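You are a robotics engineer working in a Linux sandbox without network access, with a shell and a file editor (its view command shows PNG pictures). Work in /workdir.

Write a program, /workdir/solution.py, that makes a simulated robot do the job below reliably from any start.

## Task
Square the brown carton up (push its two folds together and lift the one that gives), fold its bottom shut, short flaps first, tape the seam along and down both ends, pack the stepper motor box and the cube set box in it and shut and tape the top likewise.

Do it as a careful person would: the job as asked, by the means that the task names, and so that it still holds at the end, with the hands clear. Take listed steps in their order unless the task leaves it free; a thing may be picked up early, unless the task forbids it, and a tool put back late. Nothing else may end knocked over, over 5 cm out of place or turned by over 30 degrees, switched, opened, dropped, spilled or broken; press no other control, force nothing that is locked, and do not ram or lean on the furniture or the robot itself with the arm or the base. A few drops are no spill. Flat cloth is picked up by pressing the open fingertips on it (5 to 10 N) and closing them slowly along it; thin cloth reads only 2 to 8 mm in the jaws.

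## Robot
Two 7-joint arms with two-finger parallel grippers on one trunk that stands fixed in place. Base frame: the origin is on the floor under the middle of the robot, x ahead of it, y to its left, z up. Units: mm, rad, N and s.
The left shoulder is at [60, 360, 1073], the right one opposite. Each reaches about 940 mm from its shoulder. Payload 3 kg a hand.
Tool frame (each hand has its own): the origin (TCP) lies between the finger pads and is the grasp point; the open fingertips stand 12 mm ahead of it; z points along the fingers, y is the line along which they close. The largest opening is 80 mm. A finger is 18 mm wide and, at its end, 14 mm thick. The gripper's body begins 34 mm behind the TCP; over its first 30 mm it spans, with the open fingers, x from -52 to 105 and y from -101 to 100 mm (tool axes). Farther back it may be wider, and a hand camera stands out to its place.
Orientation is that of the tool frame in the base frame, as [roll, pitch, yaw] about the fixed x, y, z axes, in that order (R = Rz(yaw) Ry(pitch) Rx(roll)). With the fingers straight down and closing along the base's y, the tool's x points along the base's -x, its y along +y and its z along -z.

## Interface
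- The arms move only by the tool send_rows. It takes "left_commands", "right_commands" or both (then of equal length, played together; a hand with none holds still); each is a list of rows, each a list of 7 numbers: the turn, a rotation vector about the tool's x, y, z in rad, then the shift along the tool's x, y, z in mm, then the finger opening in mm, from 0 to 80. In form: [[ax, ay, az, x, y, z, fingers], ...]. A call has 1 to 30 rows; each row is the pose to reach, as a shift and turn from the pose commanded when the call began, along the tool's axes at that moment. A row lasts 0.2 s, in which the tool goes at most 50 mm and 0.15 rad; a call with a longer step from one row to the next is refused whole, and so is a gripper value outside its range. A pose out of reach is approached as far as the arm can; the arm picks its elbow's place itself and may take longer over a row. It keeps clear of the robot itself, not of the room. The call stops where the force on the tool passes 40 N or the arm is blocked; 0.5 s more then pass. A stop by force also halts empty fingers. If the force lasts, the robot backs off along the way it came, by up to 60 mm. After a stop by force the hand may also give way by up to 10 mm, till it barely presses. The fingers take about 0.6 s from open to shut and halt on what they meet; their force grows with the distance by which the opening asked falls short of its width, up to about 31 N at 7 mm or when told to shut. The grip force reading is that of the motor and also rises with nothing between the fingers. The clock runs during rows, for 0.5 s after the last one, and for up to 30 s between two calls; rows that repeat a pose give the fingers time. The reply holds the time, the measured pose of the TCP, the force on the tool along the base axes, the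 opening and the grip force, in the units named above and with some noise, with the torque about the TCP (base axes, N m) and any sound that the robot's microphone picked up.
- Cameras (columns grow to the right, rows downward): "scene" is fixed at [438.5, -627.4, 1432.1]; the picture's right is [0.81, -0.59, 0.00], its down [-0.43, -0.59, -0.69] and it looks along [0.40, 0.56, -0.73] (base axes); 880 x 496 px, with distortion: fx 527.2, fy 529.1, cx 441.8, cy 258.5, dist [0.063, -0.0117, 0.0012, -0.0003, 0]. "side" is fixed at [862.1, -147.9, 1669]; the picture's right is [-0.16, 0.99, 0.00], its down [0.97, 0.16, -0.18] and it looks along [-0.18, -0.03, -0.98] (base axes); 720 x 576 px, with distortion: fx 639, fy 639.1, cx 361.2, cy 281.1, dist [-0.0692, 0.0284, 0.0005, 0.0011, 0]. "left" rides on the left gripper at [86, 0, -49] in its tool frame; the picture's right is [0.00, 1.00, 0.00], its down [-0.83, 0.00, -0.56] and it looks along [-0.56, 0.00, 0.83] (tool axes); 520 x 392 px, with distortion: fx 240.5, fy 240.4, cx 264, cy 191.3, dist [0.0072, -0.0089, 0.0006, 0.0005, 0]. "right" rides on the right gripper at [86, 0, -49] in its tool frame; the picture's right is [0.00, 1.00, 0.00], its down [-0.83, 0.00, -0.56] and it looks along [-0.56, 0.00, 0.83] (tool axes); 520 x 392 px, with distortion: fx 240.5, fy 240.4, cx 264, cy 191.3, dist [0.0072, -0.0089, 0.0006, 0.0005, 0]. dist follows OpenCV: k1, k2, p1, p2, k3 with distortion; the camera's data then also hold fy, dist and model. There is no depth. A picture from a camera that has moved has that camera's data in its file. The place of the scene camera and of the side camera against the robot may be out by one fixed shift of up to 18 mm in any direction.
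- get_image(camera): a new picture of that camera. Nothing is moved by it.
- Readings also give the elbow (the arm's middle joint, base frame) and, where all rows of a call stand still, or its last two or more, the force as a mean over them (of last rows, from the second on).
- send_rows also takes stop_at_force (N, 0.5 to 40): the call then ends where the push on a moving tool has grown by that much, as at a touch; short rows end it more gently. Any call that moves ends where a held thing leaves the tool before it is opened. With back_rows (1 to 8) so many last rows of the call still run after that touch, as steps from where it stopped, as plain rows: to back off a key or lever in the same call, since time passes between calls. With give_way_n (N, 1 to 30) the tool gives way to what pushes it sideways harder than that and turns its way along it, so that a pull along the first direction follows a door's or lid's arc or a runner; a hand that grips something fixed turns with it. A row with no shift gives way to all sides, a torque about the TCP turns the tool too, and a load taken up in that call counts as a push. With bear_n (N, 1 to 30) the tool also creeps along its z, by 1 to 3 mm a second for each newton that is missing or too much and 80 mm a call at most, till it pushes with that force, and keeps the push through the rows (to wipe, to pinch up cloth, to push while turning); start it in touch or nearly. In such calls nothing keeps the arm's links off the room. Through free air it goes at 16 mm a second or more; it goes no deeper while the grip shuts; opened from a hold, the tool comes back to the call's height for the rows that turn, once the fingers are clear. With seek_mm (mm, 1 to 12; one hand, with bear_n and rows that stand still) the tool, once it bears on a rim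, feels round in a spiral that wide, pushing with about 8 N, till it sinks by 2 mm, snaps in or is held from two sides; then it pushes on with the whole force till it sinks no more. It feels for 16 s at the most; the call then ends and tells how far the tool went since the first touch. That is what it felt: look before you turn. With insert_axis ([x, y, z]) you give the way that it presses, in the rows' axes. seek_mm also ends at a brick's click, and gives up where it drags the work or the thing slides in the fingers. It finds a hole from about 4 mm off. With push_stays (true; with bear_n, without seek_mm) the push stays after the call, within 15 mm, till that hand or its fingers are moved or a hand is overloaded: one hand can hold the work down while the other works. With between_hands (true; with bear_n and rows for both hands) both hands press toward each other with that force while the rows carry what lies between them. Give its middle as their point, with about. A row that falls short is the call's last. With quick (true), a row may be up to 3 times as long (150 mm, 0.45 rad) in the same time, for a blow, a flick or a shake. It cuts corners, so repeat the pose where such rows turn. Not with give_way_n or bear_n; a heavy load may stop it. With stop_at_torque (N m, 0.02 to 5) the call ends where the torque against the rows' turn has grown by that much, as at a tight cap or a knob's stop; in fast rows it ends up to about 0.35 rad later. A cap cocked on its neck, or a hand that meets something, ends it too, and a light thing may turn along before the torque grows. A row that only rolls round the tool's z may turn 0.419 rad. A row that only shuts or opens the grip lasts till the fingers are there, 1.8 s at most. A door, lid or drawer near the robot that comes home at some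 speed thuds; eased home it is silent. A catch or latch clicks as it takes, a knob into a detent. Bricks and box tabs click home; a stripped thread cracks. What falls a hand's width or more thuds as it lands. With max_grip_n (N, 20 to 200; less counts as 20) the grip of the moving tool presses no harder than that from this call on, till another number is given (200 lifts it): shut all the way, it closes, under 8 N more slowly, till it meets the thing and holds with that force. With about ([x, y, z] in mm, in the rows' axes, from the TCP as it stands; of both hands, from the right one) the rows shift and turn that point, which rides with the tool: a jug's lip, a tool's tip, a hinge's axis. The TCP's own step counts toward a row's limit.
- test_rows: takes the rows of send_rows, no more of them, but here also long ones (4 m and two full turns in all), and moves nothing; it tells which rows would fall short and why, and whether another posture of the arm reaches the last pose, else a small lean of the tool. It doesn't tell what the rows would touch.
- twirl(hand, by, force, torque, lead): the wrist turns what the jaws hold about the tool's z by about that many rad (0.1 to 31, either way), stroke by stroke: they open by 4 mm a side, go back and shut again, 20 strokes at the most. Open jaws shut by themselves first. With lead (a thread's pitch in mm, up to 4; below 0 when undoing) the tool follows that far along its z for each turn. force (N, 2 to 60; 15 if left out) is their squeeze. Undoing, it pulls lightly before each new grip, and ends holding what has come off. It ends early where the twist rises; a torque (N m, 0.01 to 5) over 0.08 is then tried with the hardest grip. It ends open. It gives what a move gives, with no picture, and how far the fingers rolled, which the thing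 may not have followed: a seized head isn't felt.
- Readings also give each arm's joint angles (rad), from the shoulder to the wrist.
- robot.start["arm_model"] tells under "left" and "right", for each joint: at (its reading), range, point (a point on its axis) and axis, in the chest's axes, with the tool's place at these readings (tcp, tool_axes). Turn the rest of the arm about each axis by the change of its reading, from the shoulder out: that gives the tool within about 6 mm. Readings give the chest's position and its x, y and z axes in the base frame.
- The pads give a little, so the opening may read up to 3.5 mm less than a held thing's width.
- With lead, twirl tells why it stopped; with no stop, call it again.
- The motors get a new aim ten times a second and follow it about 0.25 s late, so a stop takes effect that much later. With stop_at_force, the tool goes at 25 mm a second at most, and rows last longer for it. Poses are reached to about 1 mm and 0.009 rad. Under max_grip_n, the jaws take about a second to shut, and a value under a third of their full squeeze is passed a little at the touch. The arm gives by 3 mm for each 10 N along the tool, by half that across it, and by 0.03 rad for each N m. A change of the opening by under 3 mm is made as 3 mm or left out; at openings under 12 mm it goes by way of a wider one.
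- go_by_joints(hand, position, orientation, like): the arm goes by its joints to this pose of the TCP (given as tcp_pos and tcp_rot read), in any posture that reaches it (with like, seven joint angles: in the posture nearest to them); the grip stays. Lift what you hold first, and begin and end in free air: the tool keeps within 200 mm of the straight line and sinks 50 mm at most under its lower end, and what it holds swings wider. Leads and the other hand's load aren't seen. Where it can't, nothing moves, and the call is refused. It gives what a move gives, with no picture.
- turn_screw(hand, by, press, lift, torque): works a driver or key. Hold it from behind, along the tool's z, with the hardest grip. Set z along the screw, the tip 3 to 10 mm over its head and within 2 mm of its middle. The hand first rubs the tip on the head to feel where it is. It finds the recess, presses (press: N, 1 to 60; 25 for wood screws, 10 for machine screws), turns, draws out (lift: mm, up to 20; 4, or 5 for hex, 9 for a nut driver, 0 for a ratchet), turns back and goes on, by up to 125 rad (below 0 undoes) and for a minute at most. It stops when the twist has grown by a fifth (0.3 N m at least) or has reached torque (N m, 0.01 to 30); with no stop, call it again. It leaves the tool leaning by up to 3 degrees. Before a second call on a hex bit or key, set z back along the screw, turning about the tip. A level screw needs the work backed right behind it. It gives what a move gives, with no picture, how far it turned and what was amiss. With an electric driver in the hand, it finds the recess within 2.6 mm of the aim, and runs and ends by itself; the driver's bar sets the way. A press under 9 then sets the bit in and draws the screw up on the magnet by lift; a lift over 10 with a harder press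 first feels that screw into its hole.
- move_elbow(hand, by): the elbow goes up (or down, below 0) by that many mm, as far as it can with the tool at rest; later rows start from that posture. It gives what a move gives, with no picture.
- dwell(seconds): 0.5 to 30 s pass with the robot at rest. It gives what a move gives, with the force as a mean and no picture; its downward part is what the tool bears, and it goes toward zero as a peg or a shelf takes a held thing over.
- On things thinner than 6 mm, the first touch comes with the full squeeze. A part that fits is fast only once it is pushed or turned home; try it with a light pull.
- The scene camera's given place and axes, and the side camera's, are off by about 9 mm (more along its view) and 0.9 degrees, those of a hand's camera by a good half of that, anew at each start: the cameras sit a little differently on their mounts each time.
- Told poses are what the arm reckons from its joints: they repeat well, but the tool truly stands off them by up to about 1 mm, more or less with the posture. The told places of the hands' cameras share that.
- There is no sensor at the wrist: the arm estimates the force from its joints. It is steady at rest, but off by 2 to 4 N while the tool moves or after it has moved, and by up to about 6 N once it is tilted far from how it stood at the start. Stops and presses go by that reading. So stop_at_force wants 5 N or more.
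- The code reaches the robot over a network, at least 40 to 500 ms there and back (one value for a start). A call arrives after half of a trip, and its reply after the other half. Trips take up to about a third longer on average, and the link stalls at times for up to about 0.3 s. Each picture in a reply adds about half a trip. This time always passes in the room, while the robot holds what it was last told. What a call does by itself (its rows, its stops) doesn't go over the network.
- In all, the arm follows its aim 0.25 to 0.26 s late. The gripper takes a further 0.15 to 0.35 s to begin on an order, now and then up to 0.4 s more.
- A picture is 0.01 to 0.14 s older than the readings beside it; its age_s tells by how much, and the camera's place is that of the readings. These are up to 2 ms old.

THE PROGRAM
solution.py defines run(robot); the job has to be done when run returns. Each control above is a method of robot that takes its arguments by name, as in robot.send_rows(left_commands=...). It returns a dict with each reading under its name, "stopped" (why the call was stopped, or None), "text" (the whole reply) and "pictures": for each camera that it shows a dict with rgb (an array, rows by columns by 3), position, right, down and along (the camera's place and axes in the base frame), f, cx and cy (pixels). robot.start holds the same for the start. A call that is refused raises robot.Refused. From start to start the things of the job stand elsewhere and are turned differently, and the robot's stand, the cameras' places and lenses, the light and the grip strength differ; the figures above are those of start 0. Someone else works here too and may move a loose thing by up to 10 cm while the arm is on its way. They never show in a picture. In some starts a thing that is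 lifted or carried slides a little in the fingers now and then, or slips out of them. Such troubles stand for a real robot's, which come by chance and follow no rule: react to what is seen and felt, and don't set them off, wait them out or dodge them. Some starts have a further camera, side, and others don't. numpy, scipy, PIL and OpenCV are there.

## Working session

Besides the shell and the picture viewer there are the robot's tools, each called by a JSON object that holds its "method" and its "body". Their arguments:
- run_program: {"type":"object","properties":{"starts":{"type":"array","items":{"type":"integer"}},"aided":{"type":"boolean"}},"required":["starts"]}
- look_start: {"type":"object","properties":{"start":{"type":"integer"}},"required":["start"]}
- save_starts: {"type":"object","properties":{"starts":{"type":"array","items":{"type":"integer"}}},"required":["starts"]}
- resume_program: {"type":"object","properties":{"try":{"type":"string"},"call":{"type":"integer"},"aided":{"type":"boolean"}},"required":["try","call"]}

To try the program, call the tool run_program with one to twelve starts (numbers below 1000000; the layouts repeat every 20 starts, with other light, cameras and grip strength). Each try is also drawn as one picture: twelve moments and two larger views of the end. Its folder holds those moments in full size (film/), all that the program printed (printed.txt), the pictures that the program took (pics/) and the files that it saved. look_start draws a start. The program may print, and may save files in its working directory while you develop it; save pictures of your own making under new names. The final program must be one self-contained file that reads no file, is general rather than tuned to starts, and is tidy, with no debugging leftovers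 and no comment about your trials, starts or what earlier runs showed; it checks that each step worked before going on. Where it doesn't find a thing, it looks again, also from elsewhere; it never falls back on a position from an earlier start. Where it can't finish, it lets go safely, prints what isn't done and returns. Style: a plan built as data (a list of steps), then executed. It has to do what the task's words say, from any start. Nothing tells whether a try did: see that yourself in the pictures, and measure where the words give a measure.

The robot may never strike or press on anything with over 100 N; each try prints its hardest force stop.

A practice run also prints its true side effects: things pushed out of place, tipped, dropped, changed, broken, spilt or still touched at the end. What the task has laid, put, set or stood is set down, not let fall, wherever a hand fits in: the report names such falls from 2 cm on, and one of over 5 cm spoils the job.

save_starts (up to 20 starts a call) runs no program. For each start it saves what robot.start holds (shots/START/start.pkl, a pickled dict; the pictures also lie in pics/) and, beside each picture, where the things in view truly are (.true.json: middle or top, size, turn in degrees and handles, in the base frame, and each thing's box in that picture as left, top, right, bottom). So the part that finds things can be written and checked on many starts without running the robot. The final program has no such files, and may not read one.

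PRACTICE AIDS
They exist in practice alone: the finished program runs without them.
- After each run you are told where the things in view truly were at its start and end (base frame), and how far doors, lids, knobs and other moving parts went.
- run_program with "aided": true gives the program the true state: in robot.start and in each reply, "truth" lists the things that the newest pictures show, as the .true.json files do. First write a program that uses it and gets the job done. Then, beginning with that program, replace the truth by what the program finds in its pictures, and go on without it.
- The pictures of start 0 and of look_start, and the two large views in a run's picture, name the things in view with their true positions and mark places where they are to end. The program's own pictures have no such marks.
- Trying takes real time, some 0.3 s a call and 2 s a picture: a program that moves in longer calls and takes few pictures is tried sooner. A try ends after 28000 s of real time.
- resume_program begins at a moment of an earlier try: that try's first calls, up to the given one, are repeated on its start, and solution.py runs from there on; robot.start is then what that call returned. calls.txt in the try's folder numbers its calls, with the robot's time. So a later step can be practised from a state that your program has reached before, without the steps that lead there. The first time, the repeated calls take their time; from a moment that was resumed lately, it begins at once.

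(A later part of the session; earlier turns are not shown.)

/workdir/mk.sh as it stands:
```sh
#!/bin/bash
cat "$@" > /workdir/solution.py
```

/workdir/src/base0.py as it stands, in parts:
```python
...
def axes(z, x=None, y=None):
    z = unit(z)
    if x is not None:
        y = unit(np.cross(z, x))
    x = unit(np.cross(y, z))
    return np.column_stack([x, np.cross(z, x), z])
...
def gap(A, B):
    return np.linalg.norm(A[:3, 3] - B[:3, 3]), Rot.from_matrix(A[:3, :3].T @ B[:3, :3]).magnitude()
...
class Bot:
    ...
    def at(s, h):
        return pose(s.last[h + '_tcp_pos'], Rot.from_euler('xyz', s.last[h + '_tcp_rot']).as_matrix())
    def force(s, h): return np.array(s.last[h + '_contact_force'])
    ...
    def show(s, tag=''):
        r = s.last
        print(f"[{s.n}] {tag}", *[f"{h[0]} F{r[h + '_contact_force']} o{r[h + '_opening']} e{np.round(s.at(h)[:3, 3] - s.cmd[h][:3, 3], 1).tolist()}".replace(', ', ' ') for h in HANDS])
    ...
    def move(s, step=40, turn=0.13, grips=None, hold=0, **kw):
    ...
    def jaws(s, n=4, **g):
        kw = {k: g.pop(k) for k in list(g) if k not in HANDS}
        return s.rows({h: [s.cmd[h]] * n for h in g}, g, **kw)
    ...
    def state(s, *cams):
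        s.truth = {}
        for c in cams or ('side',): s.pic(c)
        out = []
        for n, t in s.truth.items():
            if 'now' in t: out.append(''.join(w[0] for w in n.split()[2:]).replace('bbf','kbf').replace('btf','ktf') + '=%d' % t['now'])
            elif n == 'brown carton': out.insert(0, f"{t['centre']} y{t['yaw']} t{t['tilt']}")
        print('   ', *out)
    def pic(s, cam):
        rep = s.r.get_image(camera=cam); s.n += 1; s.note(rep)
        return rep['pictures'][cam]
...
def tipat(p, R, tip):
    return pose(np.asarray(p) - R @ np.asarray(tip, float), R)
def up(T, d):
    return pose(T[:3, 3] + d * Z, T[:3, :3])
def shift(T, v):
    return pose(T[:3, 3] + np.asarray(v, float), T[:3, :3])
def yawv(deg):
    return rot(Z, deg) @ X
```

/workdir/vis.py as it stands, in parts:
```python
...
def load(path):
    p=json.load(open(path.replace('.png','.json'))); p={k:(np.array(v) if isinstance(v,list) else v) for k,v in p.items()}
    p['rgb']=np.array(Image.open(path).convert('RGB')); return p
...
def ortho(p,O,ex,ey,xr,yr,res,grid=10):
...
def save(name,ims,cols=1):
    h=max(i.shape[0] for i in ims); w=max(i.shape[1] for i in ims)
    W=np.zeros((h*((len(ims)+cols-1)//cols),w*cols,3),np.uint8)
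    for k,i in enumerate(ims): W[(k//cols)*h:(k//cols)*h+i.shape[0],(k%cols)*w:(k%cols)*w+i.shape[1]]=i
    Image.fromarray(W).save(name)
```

{"method": "run_program", "body": {"starts": [15], "aided": true}}

```text
start 15: the program ran to its end; ended at 38 s after 27 calls; force stops 0; side effects: none; picture: runs/004_start15/film.png
truly, at the start (base frame, mm): brown carton middle [693.0, -51.0, 742.0], turned -97.0 degrees; stepper motor box middle [727.0, 267.0, 765.0], turned -92.0 degrees; brown carton inside top [653.0, -46.0, 813.0], turned -97.0 degrees; cube set box middle [880.0, 78.0, 755.0], turned 52.0 degrees; brown carton back bottom flap middle [595.0, -180.0, 751.0], turned to 0.0 degrees (shut 90.0, open 0.0); brown carton back wall middle [675.0, -190.0, 751.0], turned to 178.0 degrees (shut 90.0, open 0.0); brown carton right wall middle [672.0, -220.0, 744.0], turned to 2.0 degrees (shut 90.0, open 0.0); brown carton back top flap middle [756.0, -200.0, 751.0], turned to 0.0 degrees (shut 90.0, open 0.0); brown carton front bottom flap middle [612.0, -41.0, 742.0], turned to 0.0 degrees (shut 90.0, open 0.0); brown carton right top flap middle [749.0, -229.0, 744.0], turned to -0.0 degrees (shut 90.0, open 0.0); brown carton left bottom flap middle [619.0, -12.0, 748.0], turned to 0.0 degrees (shut 90.0, open 0.0); brown carton left wall middle [696.0, -21.0, 748.0], turned to 2.0 degrees (shut 90.0, open 0.0); brown carton front top flap middle [773.0, -61.0, 742.0], turned to 0.0 degrees (shut 90.0, open 0.0); brown carton left top flap middle [773.0, -31.0, 748.0], turned to 0.0 degrees (shut 90.0, open 0.0)
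truly, at the end (base frame, mm): brown carton middle [693.0, -47.0, 742.0], turned -97.0 degrees; stepper motor box middle [727.0, 267.0, 765.0], turned -92.0 degrees; brown carton inside top [654.0, -42.0, 814.0], turned -97.0 degrees; cube set box middle [880.0, 78.0, 755.0], turned 52.0 degrees; brown carton left wall middle [697.0, -17.0, 748.0], turned to 2.0 degrees (shut 90.0, open 0.0); brown carton left top flap middle [774.0, -27.0, 748.0], turned to 0.1 degrees (shut 90.0, open 0.0); brown carton left bottom flap middle [620.0, -8.0, 748.0], turned to 0.1 degrees (shut 90.0, open 0.0); brown carton front top flap middle [774.0, -57.0, 742.0], turned to -0.1 degrees (shut 90.0, open 0.0); brown carton front bottom flap middle [613.0, -37.0, 742.0], turned to -0.0 degrees (shut 90.0, open 0.0); brown carton right wall middle [673.0, -216.0, 744.0], turned to 2.0 degrees (shut 90.0, open 0.0); brown carton right bottom flap middle [596.0, -206.0, 744.0], turned to -0.0 degrees (shut 90.0, open 0.0); brown carton right top flap middle [750.0, -225.0, 744.0], turned to -0.0 degrees (shut 90.0, open 0.0); brown carton back wall middle [677.0, -186.0, 751.0], turned to 178.0 degrees (shut 90.0, open 0.0); brown carton back bottom flap middle [596.0, -176.0, 750.0], turned to 0.2 degrees (shut 90.0, open 0.0); brown carton back top flap middle [757.0, -196.0, 750.0], turned to 0.2 degrees (shut 90.0, open 0.0); red tape gun middle [850.0, -500.0, 769.0], turned 8.0 degrees
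truly, parts that move: brown carton back bottom flap turns from 90 (shut) to 0 (open) degrees: 0 at the start, 0 to 0.2 on the way, 0.2 at the end; brown carton back wall turns from 90 (shut) to 0 (open) degrees: 178 at the start, 178 to 178 on the way, 178 at the end; brown carton right wall turns from 90 (shut) to 0 (open) degrees: 2 at the start, 2 to 2 on the way, 2 at the end; brown carton back top flap turns from 90 (shut) to 0 (open) degrees: 0 at the start, 0 to 0.2 on the way, 0.2 at the end; brown carton front bottom flap turns from 90 (shut) to 0 (open) degrees: 0 at the start, 0 to 0 on the way, -0 at the end; brown carton right top flap turns from 90 (shut) to 0 (open) degrees: -0 at the start, -0 to -0 on the way, -0 at the end; brown carton left bottom flap turns from 90 (shut) to 0 (open) degrees: 0 at the start, 0 to 0.1 on the way, 0.1 at the end; brown carton left wall turns from 90 (shut) to 0 (open) degrees: 2 at the start, 2 to 2 on the way, 2 at the end
[1]  l F[-0.9 0.8 -1.7] o80.0 e[0.1 0.5 -0.5] r F[-1.0 1.7 -0.5] o80.0 e[-0.1 -0.1 0.5]
[7] down l F[1.1 0.4 -0.9] o49.9 e[-0.2 0.3 0.0] r F[-3.0 -1.4 -1.3] o49.9 e[-0.3 -0.1 -0.1]
[8]  l F[1.7 0.9 -2.4] o49.9 e[-0.0 0.2 -0.2] r F[-3.0 -0.8 -1.4] o49.9 e[-0.5 -0.1 -0.1]
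stopped: stopped in row 13 (right hand): the force on the tool changed by as much as was asked; the commanded pose now lies on the row's line, as far along as the tool got
[9] touch l F[1.3 0.8 -2.3] o49.9 e[1.4 5.6 -0.5] r F[-0.7 -1.2 -1.3] o49.9 e[0.0 0.0 0.0]
r0 133.9166168655071
[10] a0 l F[0.9 3.7 -2.0] o49.9 e[1.6 7.5 -0.6] r F[-1.3 -5.1 -1.7] o49.9 e[-0.7 -0.8 0.3]
    [694.0, -43.0, 742.0] y-97.0 t0 rw=2 lw=2 bw=178 rbf=0 ltf=0 lbf=0 rtf=0 kbf=0 ktf=0 ftf=0 fbf=0
[12] a3 l F[1.1 3.0 -2.3] o49.9 e[1.6 7.2 -0.6] r F[-0.1 -3.2 -1.2] o49.9 e[-0.3 -1.4 0.4]
    [694.0, -43.0, 744.0] y-97.0 t1 lw=2 rw=2 bw=178 ltf=0 rbf=0 lbf=0 rtf=0 kbf=0 ftf=0 ktf=0 fbf=0
[14] a8 l F[1.2 4.1 -2.0] o49.9 e[1.7 7.7 -0.6] r F[0.0 -4.9 -1.5] o49.9 e[-0.4 -1.3 0.1]
    [695.0, -43.0, 747.0] y-97.0 t3 lw=2 rw=2 bw=178 ltf=0 lbf=0 rbf=0 rtf=0 kbf=0 ftf=0 fbf=0 ktf=0
[16] a15 l F[1.1 5.2 -1.9] o49.9 e[2.1 8.2 -0.4] r F[-0.4 -7.9 -2.5] o49.9 e[-0.4 -2.4 0.6]
    [695.0, -42.0, 752.0] y-97.0 t6 lw=2 rw=2 ltf=0 bw=178 lbf=0 rbf=0 rtf=0 ftf=0 fbf=0 kbf=0 ktf=0
[18] a30 l F[1.6 11.1 -1.2] o49.9 e[3.1 12.0 -0.5] r F[-2.5 -13.4 0.2] o49.9 e[-0.2 -6.4 1.3]
    [696.0, -37.0, 762.0] y-97.0 t11 lw=2 rw=2 ltf=0 lbf=0 bw=178 rbf=0 rtf=0 ftf=0 fbf=0 kbf=0 ktf=0
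[20] a45 l F[2.3 22.1 -1.8] o49.9 e[5.0 18.5 -0.5] r F[-4.1 -28.0 2.8] o49.9 e[0.8 -12.8 4.2]
    [698.0, -28.0, 770.0] y-97.0 t17 lw=2 rw=2 ltf=0 lbf=0 bw=178 rbf=0 rtf=0 ftf=0 fbf=0 kbf=0 ktf=0
[23] released l F[0.4 0.2 -1.9] o49.9 e[1.3 5.2 -0.3] r F[0.0 0.5 -0.8] o49.9 e[-0.3 -0.1 0.2]
    [693.0, -47.0, 742.0] y-97.0 t0 lw=2 ltf=0 lbf=0 ftf=0 fbf=0 rw=2 rbf=0 rtf=0 bw=178 kbf=0 ktf=0
    [693.0, -47.0, 742.0] y-97.0 t0 lw=2 ltf=0 lbf=0 ftf=0 fbf=0 rw=2 rbf=0 rtf=0 bw=178 kbf=0 ktf=0
```

```bash
cd /workdir; cat > exp/e4.py <<'EOF'
def run(robot):
    b = Bot(robot)
    c = np.array([693., -51, 740]); xc = yawv(-97); yb = np.cross(xc, Z)
    A = c - 100 * xc; B = c + 100 * xc
    def lean(out, deg):
        return axes(-Z * np.cos(np.radians(deg)) - out * np.sin(np.radians(deg)), x=out)
    RL, RR = lean(-xc, 12), lean(xc, 12)
    tip = [-9, 0, 12]
    L0 = tipat(A - 12 * xc + 5 * Z, RL, tip); R0 = tipat(B + 152 * xc + 5 * Z, RR, tip)
    b.move(left=up(L0, 100), right=up(R0, 100), grips={'left': 50, 'right': 50})
    b.move(left=L0, right=R0, step=20); b.show('down')
    for d in (12,16,19,22,24,26,28,30,32,34):
        ok=b.move(left=shift(L0, d * xc), right=shift(R0, -d * xc), step=2, hold=2); b.show(f'd{d}'); b.state('right'); print(b.last['left_wrist_torque'], b.last['right_wrist_torque'], gap(b.at('left'),b.cmd['left']))
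        if not ok: break
    b.state('scene')
EOF
./mk.sh src/base0.py exp/e4.py
python3 -c "
from vis import *
import glob
fs=sorted(glob.glob('runs/004_start15/pics/*right.png'))[1:3]
P0=np.array([520.,120,1000])
save('tmp/z.png',[ortho(load(fs[0]),P0,[-1,0,0],[0,0,1],(-130,130),(-30,230),.35),ortho(load(fs[1]),P0,[-1,0,0],[0,0,1],(-130,130),(-30,230),.35)],2)
"
```

```text
(no output)
```

{"method": "run_program", "body": {"starts": [15], "aided": true}}

```text
start 15: the program ran to its end; ended at 21 s after 23 calls; force stops 0; side effects: kit carton right is still touched; kit carton left is still touched; picture: runs/005_start15/film.png
truly, at the start (base frame, mm): brown carton middle [693.0, -51.0, 742.0], turned -97.0 degrees; stepper motor box middle [727.0, 267.0, 765.0], turned -92.0 degrees; brown carton inside top [653.0, -46.0, 813.0], turned -97.0 degrees; cube set box middle [880.0, 78.0, 755.0], turned 52.0 degrees; brown carton back bottom flap middle [595.0, -180.0, 751.0], turned to 0.0 degrees (shut 90.0, open 0.0); brown carton back wall middle [675.0, -190.0, 751.0], turned to 178.0 degrees (shut 90.0, open 0.0); brown carton right wall middle [672.0, -220.0, 744.0], turned to 2.0 degrees (shut 90.0, open 0.0); brown carton back top flap middle [756.0, -200.0, 751.0], turned to 0.0 degrees (shut 90.0, open 0.0); brown carton front bottom flap middle [612.0, -41.0, 742.0], turned to 0.0 degrees (shut 90.0, open 0.0); brown carton right top flap middle [749.0, -229.0, 744.0], turned to -0.0 degrees (shut 90.0, open 0.0); brown carton left bottom flap middle [619.0, -12.0, 748.0], turned to 0.0 degrees (shut 90.0, open 0.0); brown carton left wall middle [696.0, -21.0, 748.0], turned to 2.0 degrees (shut 90.0, open 0.0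); brown carton front top flap middle [773.0, -61.0, 742.0], turned to 0.0 degrees (shut 90.0, open 0.0); brown carton left top flap middle [773.0, -31.0, 748.0], turned to 0.0 degrees (shut 90.0, open 0.0)
truly, at the end (base frame, mm): brown carton middle [696.0, -50.0, 742.0], turned -97.0 degrees; stepper motor box middle [727.0, 267.0, 765.0], turned -92.0 degrees; brown carton inside top [657.0, -45.0, 813.0], turned -97.0 degrees; cube set box middle [880.0, 78.0, 755.0], turned 52.0 degrees; brown carton left wall middle [700.0, -20.0, 748.0], turned to 2.0 degrees (shut 90.0, open 0.0); brown carton right wall middle [674.0, -219.0, 744.0], turned to 2.0 degrees (shut 90.0, open 0.0); brown carton back wall middle [678.0, -189.0, 751.0], turned to 178.0 degrees (shut 90.0, open 0.0); brown carton right top flap middle [751.0, -229.0, 744.0], turned to -0.0 degrees (shut 90.0, open 0.0); brown carton left top flap middle [777.0, -30.0, 748.0], turned to 0.0 degrees (shut 90.0, open 0.0); brown carton left bottom flap middle [623.0, -10.0, 748.0], turned to 0.0 degrees (shut 90.0, open 0.0); brown carton right bottom flap middle [597.0, -209.0, 744.0], turned to -0.0 degrees (shut 90.0, open 0.0); brown carton back top flap middle [759.0, -199.0, 751.0], turned to 0.0 degrees (shut 90.0, open 0.0); brown carton front top flap middle [777.0, -60.0, 742.0], turned to 0.0 degrees (shut 90.0, open 0.0); brown carton front bottom flap middle [615.0, -40.0, 742.0], turned to 0.0 degrees (shut 90.0, open 0.0); brown carton back bottom flap middle [597.0, -178.0, 751.0], turned to 0.0 degrees (shut 90.0, open 0.0); red tape gun middle [850.0, -500.0, 769.0], turned 8.0 degrees
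truly, parts that move: brown carton back bottom flap turns from 90 (shut) to 0 (open) degrees: 0 at the start, 0 to 0 on the way, 0 at the end; brown carton back wall turns from 90 (shut) to 0 (open) degrees: 178 at the start, 178 to 178 on the way, 178 at the end; brown carton right wall turns from 90 (shut) to 0 (open) degrees: 2 at the start, 2 to 2 on the way, 2 at the end; brown carton back top flap turns from 90 (shut) to 0 (open) degrees: 0 at the start, 0 to 0 on the way, 0 at the end; brown carton front bottom flap turns from 90 (shut) to 0 (open) degrees: 0 at the start, 0 to 0 on the way, 0 at the end; brown carton right top flap turns from 90 (shut) to 0 (open) degrees: -0 at the start, -0 to -0 on the way, -0 at the end; brown carton left bottom flap turns from 90 (shut) to 0 (open) degrees: 0 at the start, 0 to 0 on the way, 0 at the end; brown carton left wall turns from 90 (shut) to 0 (open) degrees: 2 at the start, 2 to 2 on the way, 2 at the end
0.13] [0.19, -0.22, 0.02] (np.float64(3.7360920336350985), 0.004250663927161432)
[7] d19 l F[1.4 12.2 -1.3] o49.9 e[2.1 6.7 -0.3] r F[-3.9 -13.7 -0.9] o49.9 e[0.3 -6.4 0.3]
    [694.0, -50.0, 742.0] y-97.0 t0 lw=2 rw=2 bw=178 rtf=0 ltf=0 lbf=0 rbf=0 ktf=0 ftf=0 fbf=0 kbf=0
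[0.12, 0.21, 0.07] [0.08, -0.15, 0.06] (np.float64(7.003362295702698), 0.006906345151520163)
[9] d22 l F[1.7 16.5 -0.8] o49.9 e[2.9 10.0 -0.3] r F[-4.3 -18.5 -0.8] o49.9 e[0.2 -8.7 0.1]
    [694.0, -50.0, 742.0] y-97.0 t0 lw=2 rw=2 bw=178 rtf=0 ltf=0 lbf=0 rbf=0 ktf=0 ftf=0 fbf=0 kbf=0
[0.15, 0.19, 0.01] [-0.05, -0.14, 0.07] (np.float64(10.36141580929761), 0.008800600613967266)
[11] d24 l F[1.9 21.1 -0.9] o49.9 e[3.8 11.6 -0.1] r F[-4.3 -21.9 -0.8] o49.9 e[0.2 -10.8 0.1]
    [694.0, -50.0, 742.0] y-97.0 t0 lw=2 rw=2 bw=178 rtf=0 ltf=0 lbf=0 rbf=0 ktf=0 ftf=0 fbf=0 kbf=0
[0.15, 0.17, -0.04] [-0.08, -0.09, 0.07] (np.float64(12.246108746894091), 0.01268686305997251)
[13] d26 l F[2.4 24.6 -0.7] o49.9 e[4.1 13.6 -0.1] r F[-4.3 -25.9 -0.5] o49.9 e[0.1 -12.7 0.1]
    [694.0, -50.0, 742.0] y-97.0 t0 lw=2 rw=2 bw=178 rtf=0 ltf=0 lbf=0 rbf=0 ktf=0 ftf=0 fbf=0 kbf=0
[0.19, 0.15, -0.07] [-0.13, -0.07, 0.1] (np.float64(14.242815849229062), 0.014652967263450738)
[15] d28 l F[2.7 27.1 -0.6] o49.9 e[4.7 15.7 -0.1] r F[-4.9 -27.9 -0.8] o49.9 e[0.4 -14.4 0.4]
    [695.0, -50.0, 742.0] y-97.0 t0 lw=2 rw=2 bw=178 rtf=0 ltf=0 lbf=0 rbf=0 ktf=0 ftf=0 fbf=0 kbf=0
[0.23, 0.17, -0.1] [-0.25, -0.02, 0.17] (np.float64(16.396120325249353), 0.015639243131389233)
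[17] d30 l F[2.9 31.7 -0.7] o49.9 e[5.6 17.7 -0.2] r F[-5.2 -31.7 -0.8] o49.9 e[0.3 -16.3 0.5]
    [695.0, -50.0, 742.0] y-97.0 t0 lw=2 rw=2 bw=178 rtf=0 ltf=0 lbf=0 rbf=0 ktf=0 ftf=0 fbf=0 kbf=0
[0.21, 0.14, -0.19] [-0.29, -0.07, 0.17] (np.float64(18.571805652149862), 0.017616437630724652)
[19] d32 l F[3.8 34.8 -0.5] o49.9 e[6.0 19.5 -0.2] r F[-5.2 -35.8 -0.8] o49.9 e[-0.1 -18.3 0.5]
    [695.0, -50.0, 742.0] y-97.0 t0 lw=2 rw=2 bw=178 rtf=0 ltf=0 lbf=0 rbf=0 ktf=0 ftf=0 fbf=0 kbf=0
[0.26, 0.17, -0.26] [-0.29, 0.0, 0.2] (np.float64(20.378154330991407), 0.01959826062963706)
[21] d34 l F[4.1 38.0 -0.4] o49.9 e[6.6 21.6 -0.1] r F[-5.8 -38.9 -0.3] o49.9 e[0.3 -20.2 0.4]
    [696.0, -50.0, 742.0] y-97.0 t0 lw=2 rw=2 bw=178 rtf=0 ltf=0 lbf=0 rbf=0 ktf=0 ftf=0 fbf=0 kbf=0
[0.26, 0.14, -0.25] [-0.4, -0.03, 0.25] (np.float64(22.559770977080497), 0.02059049029529056)
    [696.0, -50.0, 742.0] y-97.0 t0 lw=2 rw=2 bw=178 rtf=0 ltf=0 lbf=0 rbf=0 ktf=0 ftf=0 fbf=0 kbf=0
```

View /workdir/tmp/z.png

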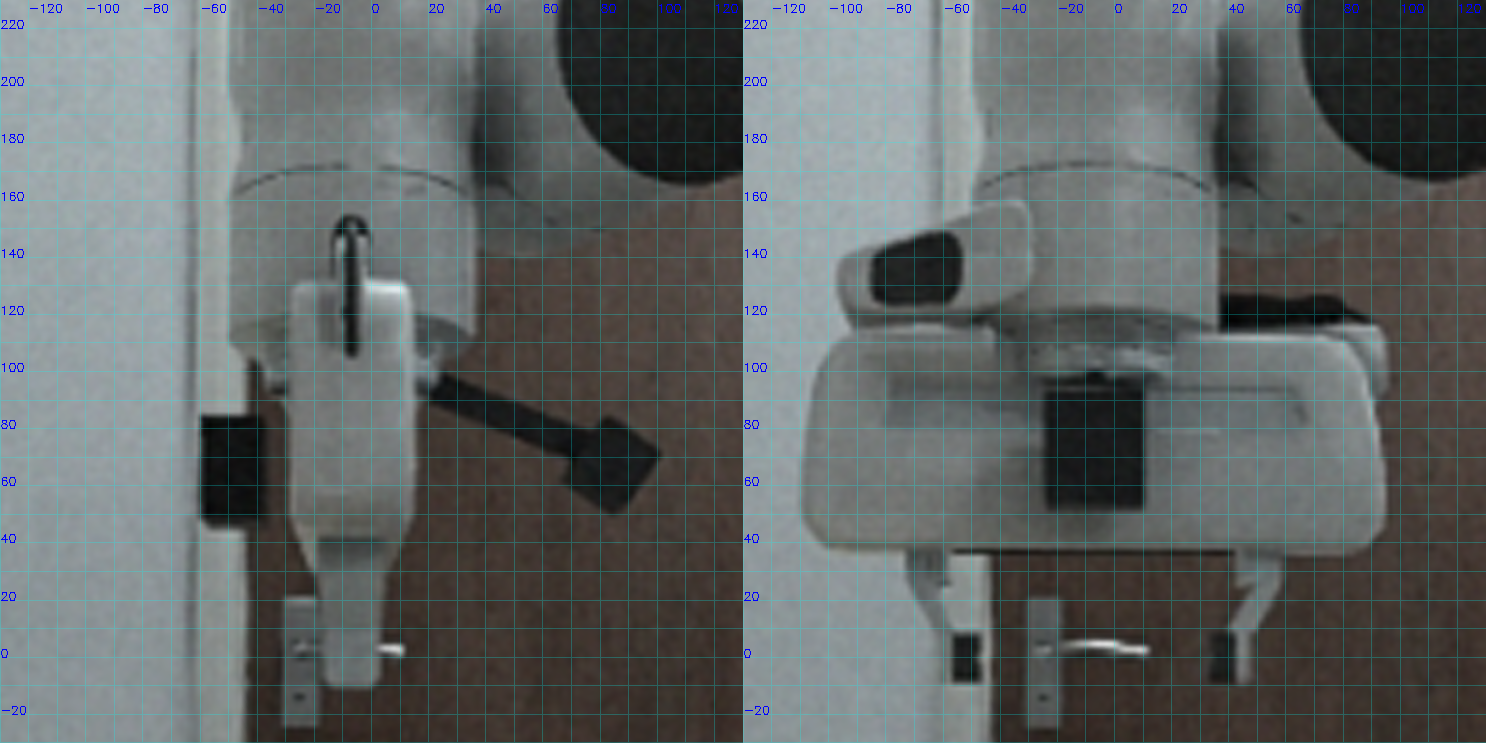

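```bash
cd /workdir
cat > exp/e5.py <<'EOF'
def run(robot):
    b = Bot(robot)
    c = np.array([693., -51, 740]); xc = yawv(-97); yb = np.cross(xc, Z)
    A = c - 100 * xc; B = c + 100 * xc
    def lean(out, deg):
        return axes(-Z * np.cos(np.radians(deg)) - out * np.sin(np.radians(deg)), x=out)
    tip = [-9, 0, 12]
    def ang(): b.truth={}; b.pic('right'); t=b.truth; return t.get('brown carton right wall',{}).get('now'), t['brown carton']['tilt'] if 'brown carton' in t else None
    first=True
    for la, lc, za in ((4, -8, 1.5), (0,-8,0.5), (8,-15,2.6), (0,0,.5)):
        RL, RR = lean(-xc, la), lean(xc, lc)
        L0 = tipat(A - 12 * xc + za * Z, RL, tip); R0 = tipat(B + 152 * xc + 2 * Z, RR, tip)
        if first: b.move(left=up(L0, 100), right=up(R0, 100), grips={'left': 50, 'right': 50}); first=False
        b.move(left=up(L0,10), right=up(R0,10), step=20)
        b.move(left=L0, right=R0, step=5); b.show(f'down {la} {lc}')
        d=20
        for h in (0, 4, 10, 20):
            b.move(left=shift(L0, d * xc), right=shift(R0, -d * xc + h * Z), step=2, hold=2); a=ang(); b.show(f'h{h} {a}')
        if a[0] > 4: break
        b.move(left=shift(L0, d * xc), right=shift(R0, -d * xc), step=5); b.move(left=L0, right=R0, step=5)
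    else: return
    def P(a, r): return tipat(B + 2 * Z + r * (xc * np.cos(np.radians(a)) + Z * np.sin(np.radians(a))) , RR, tip)
    b.move(left=shift(L0, 14 * xc), right=P(15, 137), step=2); b.show(f'15 {ang()}')
    for a in (30, 45):
        b.move(right=[P(a, 137)], step=4, hold=2); b.show(f'a{a} {ang()}')
    b.pic('scene')
    b.move(right=shift(P(45, 137), 70*xc), step=6, hold=2); b.show('released'); b.state('right','scene')
    b.jaws(n=25,right=50); b.state('scene')
EOF
./mk.sh src/base0.py exp/e5.py
```

```text
(no output)
```

{"method": "run_program", "body": {"starts": [15], "aided": true}}

```text
start 15: the program ran to its end; ended at 58 s after 49 calls; force stops 0; side effects: none; picture: runs/006_start15/film.png
truly, at the start (base frame, mm): brown carton middle [693.0, -51.0, 742.0], turned -97.0 degrees; stepper motor box middle [727.0, 267.0, 765.0], turned -92.0 degrees; brown carton inside top [653.0, -46.0, 813.0], turned -97.0 degrees; cube set box middle [880.0, 78.0, 755.0], turned 52.0 degrees; brown carton back bottom flap middle [595.0, -180.0, 751.0], turned to 0.0 degrees (shut 90.0, open 0.0); brown carton back wall middle [675.0, -190.0, 751.0], turned to 178.0 degrees (shut 90.0, open 0.0); brown carton right wall middle [672.0, -220.0, 744.0], turned to 2.0 degrees (shut 90.0, open 0.0); brown carton back top flap middle [756.0, -200.0, 751.0], turned to 0.0 degrees (shut 90.0, open 0.0); brown carton front bottom flap middle [612.0, -41.0, 742.0], turned to 0.0 degrees (shut 90.0, open 0.0); brown carton right top flap middle [749.0, -229.0, 744.0], turned to -0.0 degrees (shut 90.0, open 0.0); brown carton left bottom flap middle [619.0, -12.0, 748.0], turned to 0.0 degrees (shut 90.0, open 0.0); brown carton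 left wall middle [696.0, -21.0, 748.0], turned to 2.0 degrees (shut 90.0, open 0.0); brown carton front top flap middle [773.0, -61.0, 742.0], turned to 0.0 degrees (shut 90.0, open 0.0); brown carton left top flap middle [773.0, -31.0, 748.0], turned to 0.0 degrees (shut 90.0, open 0.0)
truly, at the end (base frame, mm): brown carton middle [692.0, -51.0, 742.0], turned -97.0 degrees; stepper motor box middle [727.0, 267.0, 765.0], turned -92.0 degrees; brown carton inside top [653.0, -46.0, 813.0], turned -97.0 degrees; cube set box middle [880.0, 78.0, 755.0], turned 52.0 degrees; brown carton left wall middle [696.0, -21.0, 748.0], turned to 2.0 degrees (shut 90.0, open 0.0); brown carton right wall middle [672.0, -220.0, 744.0], turned to 2.0 degrees (shut 90.0, open 0.0); brown carton left top flap middle [773.0, -30.0, 748.0], turned to 0.0 degrees (shut 90.0, open 0.0); brown carton right top flap middle [748.0, -229.0, 744.0], turned to 0.0 degrees (shut 90.0, open 0.0); brown carton left bottom flap middle [619.0, -11.0, 748.0], turned to 0.0 degrees (shut 90.0, open 0.0); brown carton right bottom flap middle [595.0, -210.0, 744.0], turned to -0.0 degrees (shut 90.0, open 0.0); brown carton back wall middle [675.0, -190.0, 751.0], turned to 178.0 degrees (shut 90.0, open 0.0); brown carton back top flap middle [756.0, -199.0, 751.0], turned to 0.0 degrees (shut 90.0, open 0.0); brown carton front top flap middle [773.0, -61.0, 742.0], turned to 0.1 degrees (shut 90.0, open 0.0); brown carton back bottom flap middle [594.0, -180.0, 751.0], turned to 0.0 degrees (shut 90.0, open 0.0); brown carton front bottom flap middle [611.0, -41.0, 742.0], turned to 0.0 degrees (shut 90.0, open 0.0); red tape gun middle [850.0, -500.0, 769.0], turned 8.0 degrees
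truly, parts that move: brown carton back bottom flap turns from 90 (shut) to 0 (open) degrees: 0 at the start, 0 to 0 on the way, 0 at the end; brown carton back wall turns from 90 (shut) to 0 (open) degrees: 178 at the start, 178 to 178 on the way, 178 at the end; brown carton right wall turns from 90 (shut) to 0 (open) degrees: 2 at the start, 2 to 2 on the way, 2 at the end; brown carton back top flap turns from 90 (shut) to 0 (open) degrees: 0 at the start, 0 to 0 on the way, 0 at the end; brown carton front bottom flap turns from 90 (shut) to 0 (open) degrees: 0 at the start, 0 to 0 on the way, 0 at the end; brown carton right top flap turns from 90 (shut) to 0 (open) degrees: -0 at the start, -0 to -0 on the way, 0 at the end; brown carton left bottom flap turns from 90 (shut) to 0 (open) degrees: 0 at the start, 0 to 0 on the way, 0 at the end; brown carton left wall turns from 90 (shut) to 0 (open) degrees: 2 at the start, 2 to 2 on the way, 2 at the end
[3] down 4 -8 l F[0.2 -0.3 -2.1] o49.9 e[-0.3 -0.1 0.3] r F[-3.4 -1.5 -0.5] o49.9 e[0.4 0.3 0.6]
[5] h0 (2.0, 0) l F[0.5 15.3 0.0] o50.3 e[2.2 8.1 -0.0] r F[-5.0 -17.5 0.9] o49.9 e[-0.3 -7.9 0.3]
[7] h4 (2.0, 0) l F[0.7 15.4 0.5] o50.3 e[2.3 8.1 -0.0] r F[-4.3 -16.4 -2.7] o49.9 e[-0.6 -7.9 -1.0]
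[9] h10 (2.0, 1) l F[0.3 15.3 0.2] o50.3 e[2.3 8.0 -0.0] r F[-3.6 -16.8 -2.7] o49.9 e[-0.3 -7.7 -0.7]
[11] h20 (2.0, 3) l F[0.6 14.1 0.0] o50.3 e[2.2 7.9 -0.0] r F[-1.6 -15.6 -2.9] o49.9 e[-1.0 -7.4 -1.2]
[15] down 0 -8 l F[0.1 0.4 -1.0] o49.9 e[-0.5 0.1 0.0] r F[-0.2 -1.3 -1.2] o49.9 e[-0.4 0.0 -0.1]
[17] h0 (2.0, 0) l F[1.9 15.3 0.6] o49.9 e[2.4 8.8 0.1] r F[-3.2 -16.2 0.3] o49.9 e[-0.3 -7.6 0.3]
[19] h4 (2.0, 0) l F[1.9 15.3 0.5] o49.9 e[2.5 8.8 0.1] r F[-2.4 -16.5 -1.8] o49.9 e[-0.1 -7.8 -1.5]
[21] h10 (2.0, 1) l F[2.2 14.8 0.3] o49.9 e[2.5 8.7 0.1] r F[-3.5 -16.5 -1.6] o49.9 e[-0.5 -7.5 -1.2]
[23] h20 (2.0, 3) l F[2.2 14.8 0.4] o49.9 e[2.5 8.5 0.1] r F[-2.7 -14.5 -2.0] o49.9 e[-1.2 -7.1 -0.9]
[27] down 8 -15 l F[1.7 1.2 0.3] o49.9 e[0.3 0.0 0.2] r F[-1.9 -2.0 1.4] o49.9 e[-0.1 -0.6 -0.1]
[29] h0 (2.0, 0) l F[2.8 15.8 -0.6] o49.9 e[2.2 9.0 0.4] r F[-5.8 -19.7 2.4] o49.9 e[-1.0 -8.7 -0.1]
[31] h4 (2.0, 0) l F[2.4 16.0 -0.7] o49.9 e[2.2 9.0 0.3] r F[-5.1 -18.1 -1.9] o49.9 e[-1.0 -8.5 -1.5]
[33] h10 (2.0, 1) l F[2.4 16.7 -0.3] o49.9 e[2.2 9.0 0.3] r F[-4.1 -16.5 -1.7] o49.9 e[-0.7 -8.3 -1.3]
[35] h20 (2.0, 3) l F[2.5 16.9 -0.5] o49.9 e[2.2 8.9 0.3] r F[-4.7 -15.4 -1.8] o49.9 e[0.1 -7.9 -0.5]
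[39] down 0 0 l F[-1.1 1.0 -2.0] o49.9 e[0.3 0.3 0.2] r F[-1.2 -1.7 -0.4] o49.9 e[0.3 0.5 0.5]
[41] h0 (2.0, 0) l F[-1.1 15.2 1.4] o49.9 e[2.1 8.3 -0.1] r F[-3.2 -17.9 -1.0] o49.9 e[-0.6 -7.3 0.0]
[43] h4 (2.0, 0) l F[-1.1 15.1 1.7] o49.9 e[2.2 8.3 -0.1] r F[-2.8 -17.1 -3.4] o49.9 e[-0.3 -7.1 -1.1]
[45] h10 (2.0, 2) l F[-0.6 14.9 1.2] o49.9 e[2.3 8.3 -0.1] r F[-3.6 -15.8 -3.6] o49.9 e[-0.6 -7.0 -0.8]
[47] h20 (2.0, 3) l F[-0.3 14.4 1.3] o49.9 e[2.4 8.0 -0.1] r F[-3.7 -14.4 -3.0] o49.9 e[-0.1 -6.6 -0.5]
```

```bash
cd /workdir; cat > exp/e6.py <<'EOF'
def run(robot):
    b = Bot(robot)
    c = np.array([693., -51, 740]); xc = yawv(-97); yb = np.cross(xc, Z)
    A = c - 100 * xc; B = c + 100 * xc
    def lean(out, deg):
        return axes(-Z * np.cos(np.radians(deg)) - out * np.sin(np.radians(deg)), x=out)
    tip = [-9, 0, 12]
    def ang(): b.truth={}; b.pic('right'); t=b.truth; return t.get('brown carton right wall',{}).get('now'), t['brown carton']['tilt'] if 'brown carton' in t else None
    first=True
    for la, lc, za, zc, wl, wr in ((0, 0, .7, .7, 1, 0), (4,-8,1.5,2,0,1), (8,15,3,8.3,0,1),(8,15,3,8.3,1,0)):
        RL, RR = lean(-xc, la), lean(xc, lc)
        L0 = tipat(A - 12 * xc + za * Z, RL, tip); R0 = tipat(B + 152 * xc + zc * Z, RR, tip)
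        if first: b.move(left=up(L0, 100), right=up(R0, 100), grips={'left': 50, 'right': 50}); first=False
        b.move(left=up(L0,10), right=up(R0,10), step=20)
        b.move(left=L0, right=R0, step=5)
        d=30
        for h in (0, 8, 20, 40):
            b.move(left=shift(L0, d * xc + wl*h*Z), right=shift(R0, -d * xc + wr* h * Z), step=2, hold=2); a=ang(); print(la,lc,wl,h,a,b.force('left'),b.force('right'))
            if a[0] > 4: break
        if a[0] > 4: break
        b.move(left=shift(L0, d * xc), right=shift(R0, -d * xc), step=5); b.move(left=L0, right=R0, step=5)
    else: return
    b.state('scene','left')
EOF
./mk.sh src/base0.py exp/e6.py
```

```text
(no output)
```

{"method": "run_program", "body": {"starts": [15], "aided": true}}

```text
start 15: the program ran to its end; ended at 15 s after 11 calls; force stops 0; side effects: kit carton is still touched; kit carton right is still touched; kit carton back is still touched; kit carton left is still touched; picture: runs/007_start15/film.png
truly, at the start (base frame, mm): brown carton middle [693.0, -51.0, 742.0], turned -97.0 degrees; stepper motor box middle [727.0, 267.0, 765.0], turned -92.0 degrees; brown carton inside top [653.0, -46.0, 813.0], turned -97.0 degrees; cube set box middle [880.0, 78.0, 755.0], turned 52.0 degrees; brown carton back bottom flap middle [595.0, -180.0, 751.0], turned to 0.0 degrees (shut 90.0, open 0.0); brown carton back wall middle [675.0, -190.0, 751.0], turned to 178.0 degrees (shut 90.0, open 0.0); brown carton right wall middle [672.0, -220.0, 744.0], turned to 2.0 degrees (shut 90.0, open 0.0); brown carton back top flap middle [756.0, -200.0, 751.0], turned to 0.0 degrees (shut 90.0, open 0.0); brown carton front bottom flap middle [612.0, -41.0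, 742.0], turned to 0.0 degrees (shut 90.0, open 0.0); brown carton right top flap middle [749.0, -229.0, 744.0], turned to -0.0 degrees (shut 90.0, open 0.0); brown carton left bottom flap middle [619.0, -12.0, 748.0], turned to 0.0 degrees (shut 90.0, open 0.0); brown carton left wall middle [696.0, -21.0, 748.0], turned to 2.0 degrees (shut 90.0, open 0.0); brown carton front top flap middle [773.0, -61.0, 742.0], turned to 0.0 degrees (shut 90.0, open 0.0); brown carton left top flap middle [773.0, -31.0, 748.0], turned to 0.0 degrees (shut 90.0, open 0.0)
truly, at the end (base frame, mm): brown carton middle [695.0, -51.0, 751.0], turned -97.0 degrees; stepper motor box middle [727.0, 267.0, 765.0], turned -92.0 degrees; brown carton inside top [655.0, -52.0, 823.0], turned -97.0 degrees; cube set box middle [880.0, 78.0, 755.0], turned 52.0 degrees; brown carton left wall middle [699.0, -22.0, 766.0], turned to 6.9 degrees (shut 90.0, open 0.0); brown carton right wall middle [673.0, -219.0, 744.0], turned to 6.9 degrees (shut 90.0, open 0.0); brown carton back wall middle [677.0, -190.0, 759.0], turned to 173.1 degrees (shut 90.0, open 0.0); brown carton right top flap middle [750.0, -229.0, 744.0], turned to 0.0 degrees (shut 90.0, open 0.0); brown carton left top flap middle [775.0, -31.0, 766.0], turned to 0.0 degrees (shut 90.0, open 0.0); brown carton left bottom flap middle [622.0, -12.0, 766.0], turned to 0.0 degrees (shut 90.0, open 0.0); brown carton right bottom flap middle [596.0, -209.0, 744.0], turned to -0.0 degrees (shut 90.0, open 0.0); brown carton back top flap middle [758.0, -200.0, 759.0], turned to 0.0 degrees (shut 90.0, open 0.0); brown carton back bottom flap middle [596.0, -180.0, 759.0], turned to 0.0 degrees (shut 90.0, open 0.0); brown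 carton front top flap middle [776.0, -61.0, 751.0], turned to 0.0 degrees (shut 90.0, open 0.0); brown carton front bottom flap middle [614.0, -40.0, 751.0], turned to 0.0 degrees (shut 90.0, open 0.0); red tape gun middle [850.0, -500.0, 769.0], turned 8.0 degrees
truly, parts that move: brown carton back bottom flap turns from 90 (shut) to 0 (open) degrees: 0 at the start, 0 to 0 on the way, 0 at the end; brown carton back wall turns from 90 (shut) to 0 (open) degrees: 178 at the start, 173.1 to 178 on the way, 173.1 at the end; brown carton right wall turns from 90 (shut) to 0 (open) degrees: 2 at the start, 2 to 6.9 on the way, 6.9 at the end; brown carton back top flap turns from 90 (shut) to 0 (open) degrees: 0 at the start, 0 to 0 on the way, 0 at the end; brown carton front bottom flap turns from 90 (shut) to 0 (open) degrees: 0 at the start, 0 to 0 on the way, 0 at the end; brown carton right top flap turns from 90 (shut) to 0 (open) degrees: -0 at the start, -0 to -0 on the way, 0 at the end; brown carton left bottom flap turns from 90 (shut) to 0 (open) degrees: 0 at the start, 0 to 0 on the way, 0 at the end; brown carton left wall turns from 90 (shut) to 0 (open) degrees: 2 at the start, 2 to 6.9 on the way, 6.9 at the end
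0 0 1 0 (2.0, 0) [ 2.  31.1  1.4] [ -6.1 -32.9   1.7]
0 0 1 8 (3.1, 2) [ 3.9 30.8 -1.9] [ -5.2 -32.3   0.9]
0 0 1 20 (6.9, 5) [ 4.  30.5 -1.6] [ -5.3 -31.9   0.8]
    [695.0, -51.0, 751.0] y-97.0 t5 lw=6 rw=6 bw=173 rtf=0 ltf=0 lbf=0 rbf=0 ktf=0 kbf=0 ftf=0 fbf=0
```

```bash
cd /workdir
cat > exp/sq.py <<'EOF'
def lean(out, deg):
    return axes(-Z * np.cos(np.radians(deg)) - out * np.sin(np.radians(deg)), x=out)
TIP = [-9, 0, 12]
def ang(b, cam='right'):
    b.truth={}; b.pic(cam); t=b.truth
    w=t.get('brown carton right wall',t.get('brown carton left wall',{}))
    return w.get('now'), t['brown carton']['tilt'] if 'brown carton' in t else None
def sq(b, c, yaw):
    xc = yawv(yaw); A = c - 100 * xc; B = c + 100 * xc; C = B + 140 * xc
    def d(a): return xc * np.cos(np.radians(a)) + Z * np.sin(np.radians(a))
    RL, RR = lean(-xc, 0), lean(xc, 0)
    L0 = tipat(A - 12 * xc + .7 * Z, RL, TIP); R0 = tipat(C + 12 * xc + .7 * Z, RR, TIP)
    b.move(left=up(L0, 100), right=up(R0, 100), grips={'left': 50, 'right': 50})
    b.move(left=[up(L0,10),L0], right=[up(R0,10),R0], step=20)
    def both(ta, tc, p, ll=0):
        return tipat(B - 200 * d(-ta) + p * xc + .7 * Z + 18*np.sin(np.radians(ll))*Z, lean(-xc, ll), TIP), tipat(B + 140 * d(tc) - p * xc + .7 * Z, RR, TIP)
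    def go(*ks, **kw):
        ps=[both(*k) for k in ks]
        b.move(left=[p[0] for p in ps], right=[p[1] for p in ps], hold=2, **kw); print(ks[-1], ang(b), b.force('left'), b.force('right'))
    go((0,0,14), step=4); go((4,0,14), step=3); go((10,0,10), step=4); go((18,0,5), step=4)
    go((9,9,4),(0,20,3), step=5); go((0,30,2),(0,45,2,10), step=6)
    return both, go, xc, A, B
EOF
cat > exp/e7.py <<'EOF'
def run(robot):
    b = Bot(robot)
    both, go, xc, A, B = sq(b, np.array([693., -51, 740]), -97)
    def rel(a):
        L,R=both(0,a,2,22); T=b.cmd['right']
        for k in (10,20,30,40):
            b.move(right=both(0,max(a-k,5),2,22)[1], step=6, hold=2); print('  back',a-k,ang(b), b.force('right'))
        b.jaws(n=15,right=50); print('  later',ang(b))
    rel(45)
    go((0,20,2,22),(0,35,2,22),(0,50,2,22),(0,60,2,22),(0,72,2,22), step=8); b.pic('scene')
    rel(72)
    b.state('scene','left')
EOF
./mk.sh src/base0.py exp/sq.py exp/e7.py
```

```text
(no output)
```

{"method": "run_program", "body": {"starts": [15], "aided": true}}

```text
start 15: the program ran to its end; ended at 51 s after 39 calls; force stops 0; side effects: kit carton right is still touched; kit carton left is still touched; picture: runs/008_start15/film.png
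truly, at the start (base frame, mm): brown carton middle [693.0, -51.0, 742.0], turned -97.0 degrees; stepper motor box middle [727.0, 267.0, 765.0], turned -92.0 degrees; brown carton inside top [653.0, -46.0, 813.0], turned -97.0 degrees; cube set box middle [880.0, 78.0, 755.0], turned 52.0 degrees; brown carton back bottom flap middle [595.0, -180.0, 751.0], turned to 0.0 degrees (shut 90.0, open 0.0); brown carton back wall middle [675.0, -190.0, 751.0], turned to 178.0 degrees (shut 90.0, open 0.0); brown carton right wall middle [672.0, -220.0, 744.0], turned to 2.0 degrees (shut 90.0, open 0.0); brown carton back top flap middle [756.0, -200.0, 751.0], turned to 0.0 degrees (shut 90.0, open 0.0); brown carton front bottom flap middle [612.0, -41.0, 742.0], turned to 0.0 degrees (shut 90.0, open 0.0); brown carton right top flap middle [749.0, -229.0, 744.0], turned to -0.0 degrees (shut 90.0, open 0.0); brown carton left bottom flap middle [619.0, -12.0, 748.0], turned to 0.0 degrees (shut 90.0, open 0.0); brown carton left wall middle [696.0, -21.0, 748.0], turned to 2.0 degrees (shut 90.0, open 0.0); brown carton front top flap middle [773.0, -61.0, 742.0], turned to 0.0 degrees (shut 90.0, open 0.0); brown carton left top flap middle [773.0, -31.0, 748.0], turned to 0.0 degrees (shut 90.0, open 0.0)
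truly, at the end (base frame, mm): brown carton middle [692.0, -53.0, 742.0], turned -97.0 degrees; stepper motor box middle [727.0, 267.0, 765.0], turned -92.0 degrees; brown carton inside top [653.0, -49.0, 813.0], turned -97.0 degrees; cube set box middle [880.0, 78.0, 755.0], turned 52.0 degrees; brown carton left wall middle [698.0, -9.0, 787.0], turned to 36.4 degrees (shut 90.0, open 0.0); brown carton right wall middle [673.0, -210.0, 784.0], turned to 36.4 degrees (shut 90.0, open 0.0); brown carton left top flap middle [774.0, -18.0, 787.0], turned to 0.0 degrees (shut 90.0, open 0.0); brown carton left bottom flap middle [621.0, 0.0, 787.0], turned to 0.0 degrees (shut 90.0, open 0.0); brown carton right top flap middle [750.0, -219.0, 784.0], turned to 0.0 degrees (shut 90.0, open 0.0); brown carton back wall middle [679.0, -165.0, 829.0], turned to 143.6 degrees (shut 90.0, open 0.0); brown carton right bottom flap middle [596.0, -200.0, 784.0], turned to -0.0 degrees (shut 90.0, open 0.0); brown carton back top flap middle [759.0, -175.0, 829.0], turned to 0.0 degrees (shut 90.0, open 0.0); brown carton back bottom flap middle [598.0, -155.0, 829.0], turned to 0.0 degrees (shut 90.0, open 0.0); brown carton front top flap middle [773.0, -63.0, 742.0], turned to 0.1 degrees (shut 90.0, open 0.0); brown carton front bottom flap middle [611.0, -44.0, 742.0], turned to 0.1 degrees (shut 90.0, open 0.0); red tape gun middle [850.0, -500.0, 769.0], turned 8.0 degrees
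truly, parts that move: brown carton back bottom flap turns from 90 (shut) to 0 (open) degrees: 0 at the start, 0 to 0 on the way, 0 at the end; brown carton back wall turns from 90 (shut) to 0 (open) degrees: 178 at the start, 104.5 to 178 on the way, 143.6 at the end; brown carton right wall turns from 90 (shut) to 0 (open) degrees: 2 at the start, 2 to 75.5 on the way, 36.4 at the end; brown carton back top flap turns from 90 (shut) to 0 (open) degrees: 0 at the start, 0 to 0 on the way, 0 at the end; brown carton front bottom flap turns from 90 (shut) to 0 (open) degrees: 0 at the start, 0 to 0.1 on the way, 0.1 at the end; brown carton right top flap turns from 90 (shut) to 0 (open) degrees: -0 at the start, -0 to -0 on the way, 0 at the end; brown carton left bottom flap turns from 90 (shut) to 0 (open) degrees: 0 at the start, 0 to 0 on the way, 0 at the end; brown carton left wall turns from 90 (shut) to 0 (open) degrees: 2 at the start, 2 to 75.5 on the way, 36.4 at the end
(0, 0, 14) (2.0, 0) [ 1.4 24.6  0. ] [ -6.1 -27.6   0.6]
(4, 0, 14) (5.4, 4) [ 3.3 24.4 -2.7] [ -6.9 -27.7   0.2]
(10, 0, 10) (11.6, 10) [ 2.7 18.8  0.3] [ -5.6 -21.5  -1. ]
(18, 0, 5) (19.7, 18) [ 0.9 11.3 -1.4] [ -4.6 -13.4  -1.4]
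(0, 20, 3) (20.4, 1) [-1.1  6.6  0.6] [-2.2 -7.4 -2. ]
(0, 45, 2, 10) (48.1, 1) [ 0.9  3.9 -1.4] [-2.6 -5.4 -0.5]
  back 35 (38.0, 1) [-0.9 -3.7  3. ]
  back 25 (27.8, 1) [-2.5 -3.2  1.3]
  back 15 (17.8, 1) [-2.4 -4.6 -0.5]
  back 5 (7.6, 1) [-2.2 -4.4 -1.3]
  later (7.6, 1)
(0, 72, 2, 22) (75.5, 0) [ 1.1  4.5 -2.4] [-0.7 -5.6 -0.1]
  back 62 (66.2, 0) [-0.2 -1.3  0.1]
  back 52 (56.3, 0) [-2.3  0.   0.2]
  back 42 (46.5, 0) [-2.  -0.4  0.1]
  back 32 (36.3, 0) [-1.6 -3.4 -0.2]
  later (36.4, 0)
    [692.0, -53.0, 742.0] y-97.0 t0 lw=36 rw=36 ltf=0 lbf=0 rtf=0 bw=143 rbf=0 ktf=0 kbf=0 ftf=0 fbf=0
```

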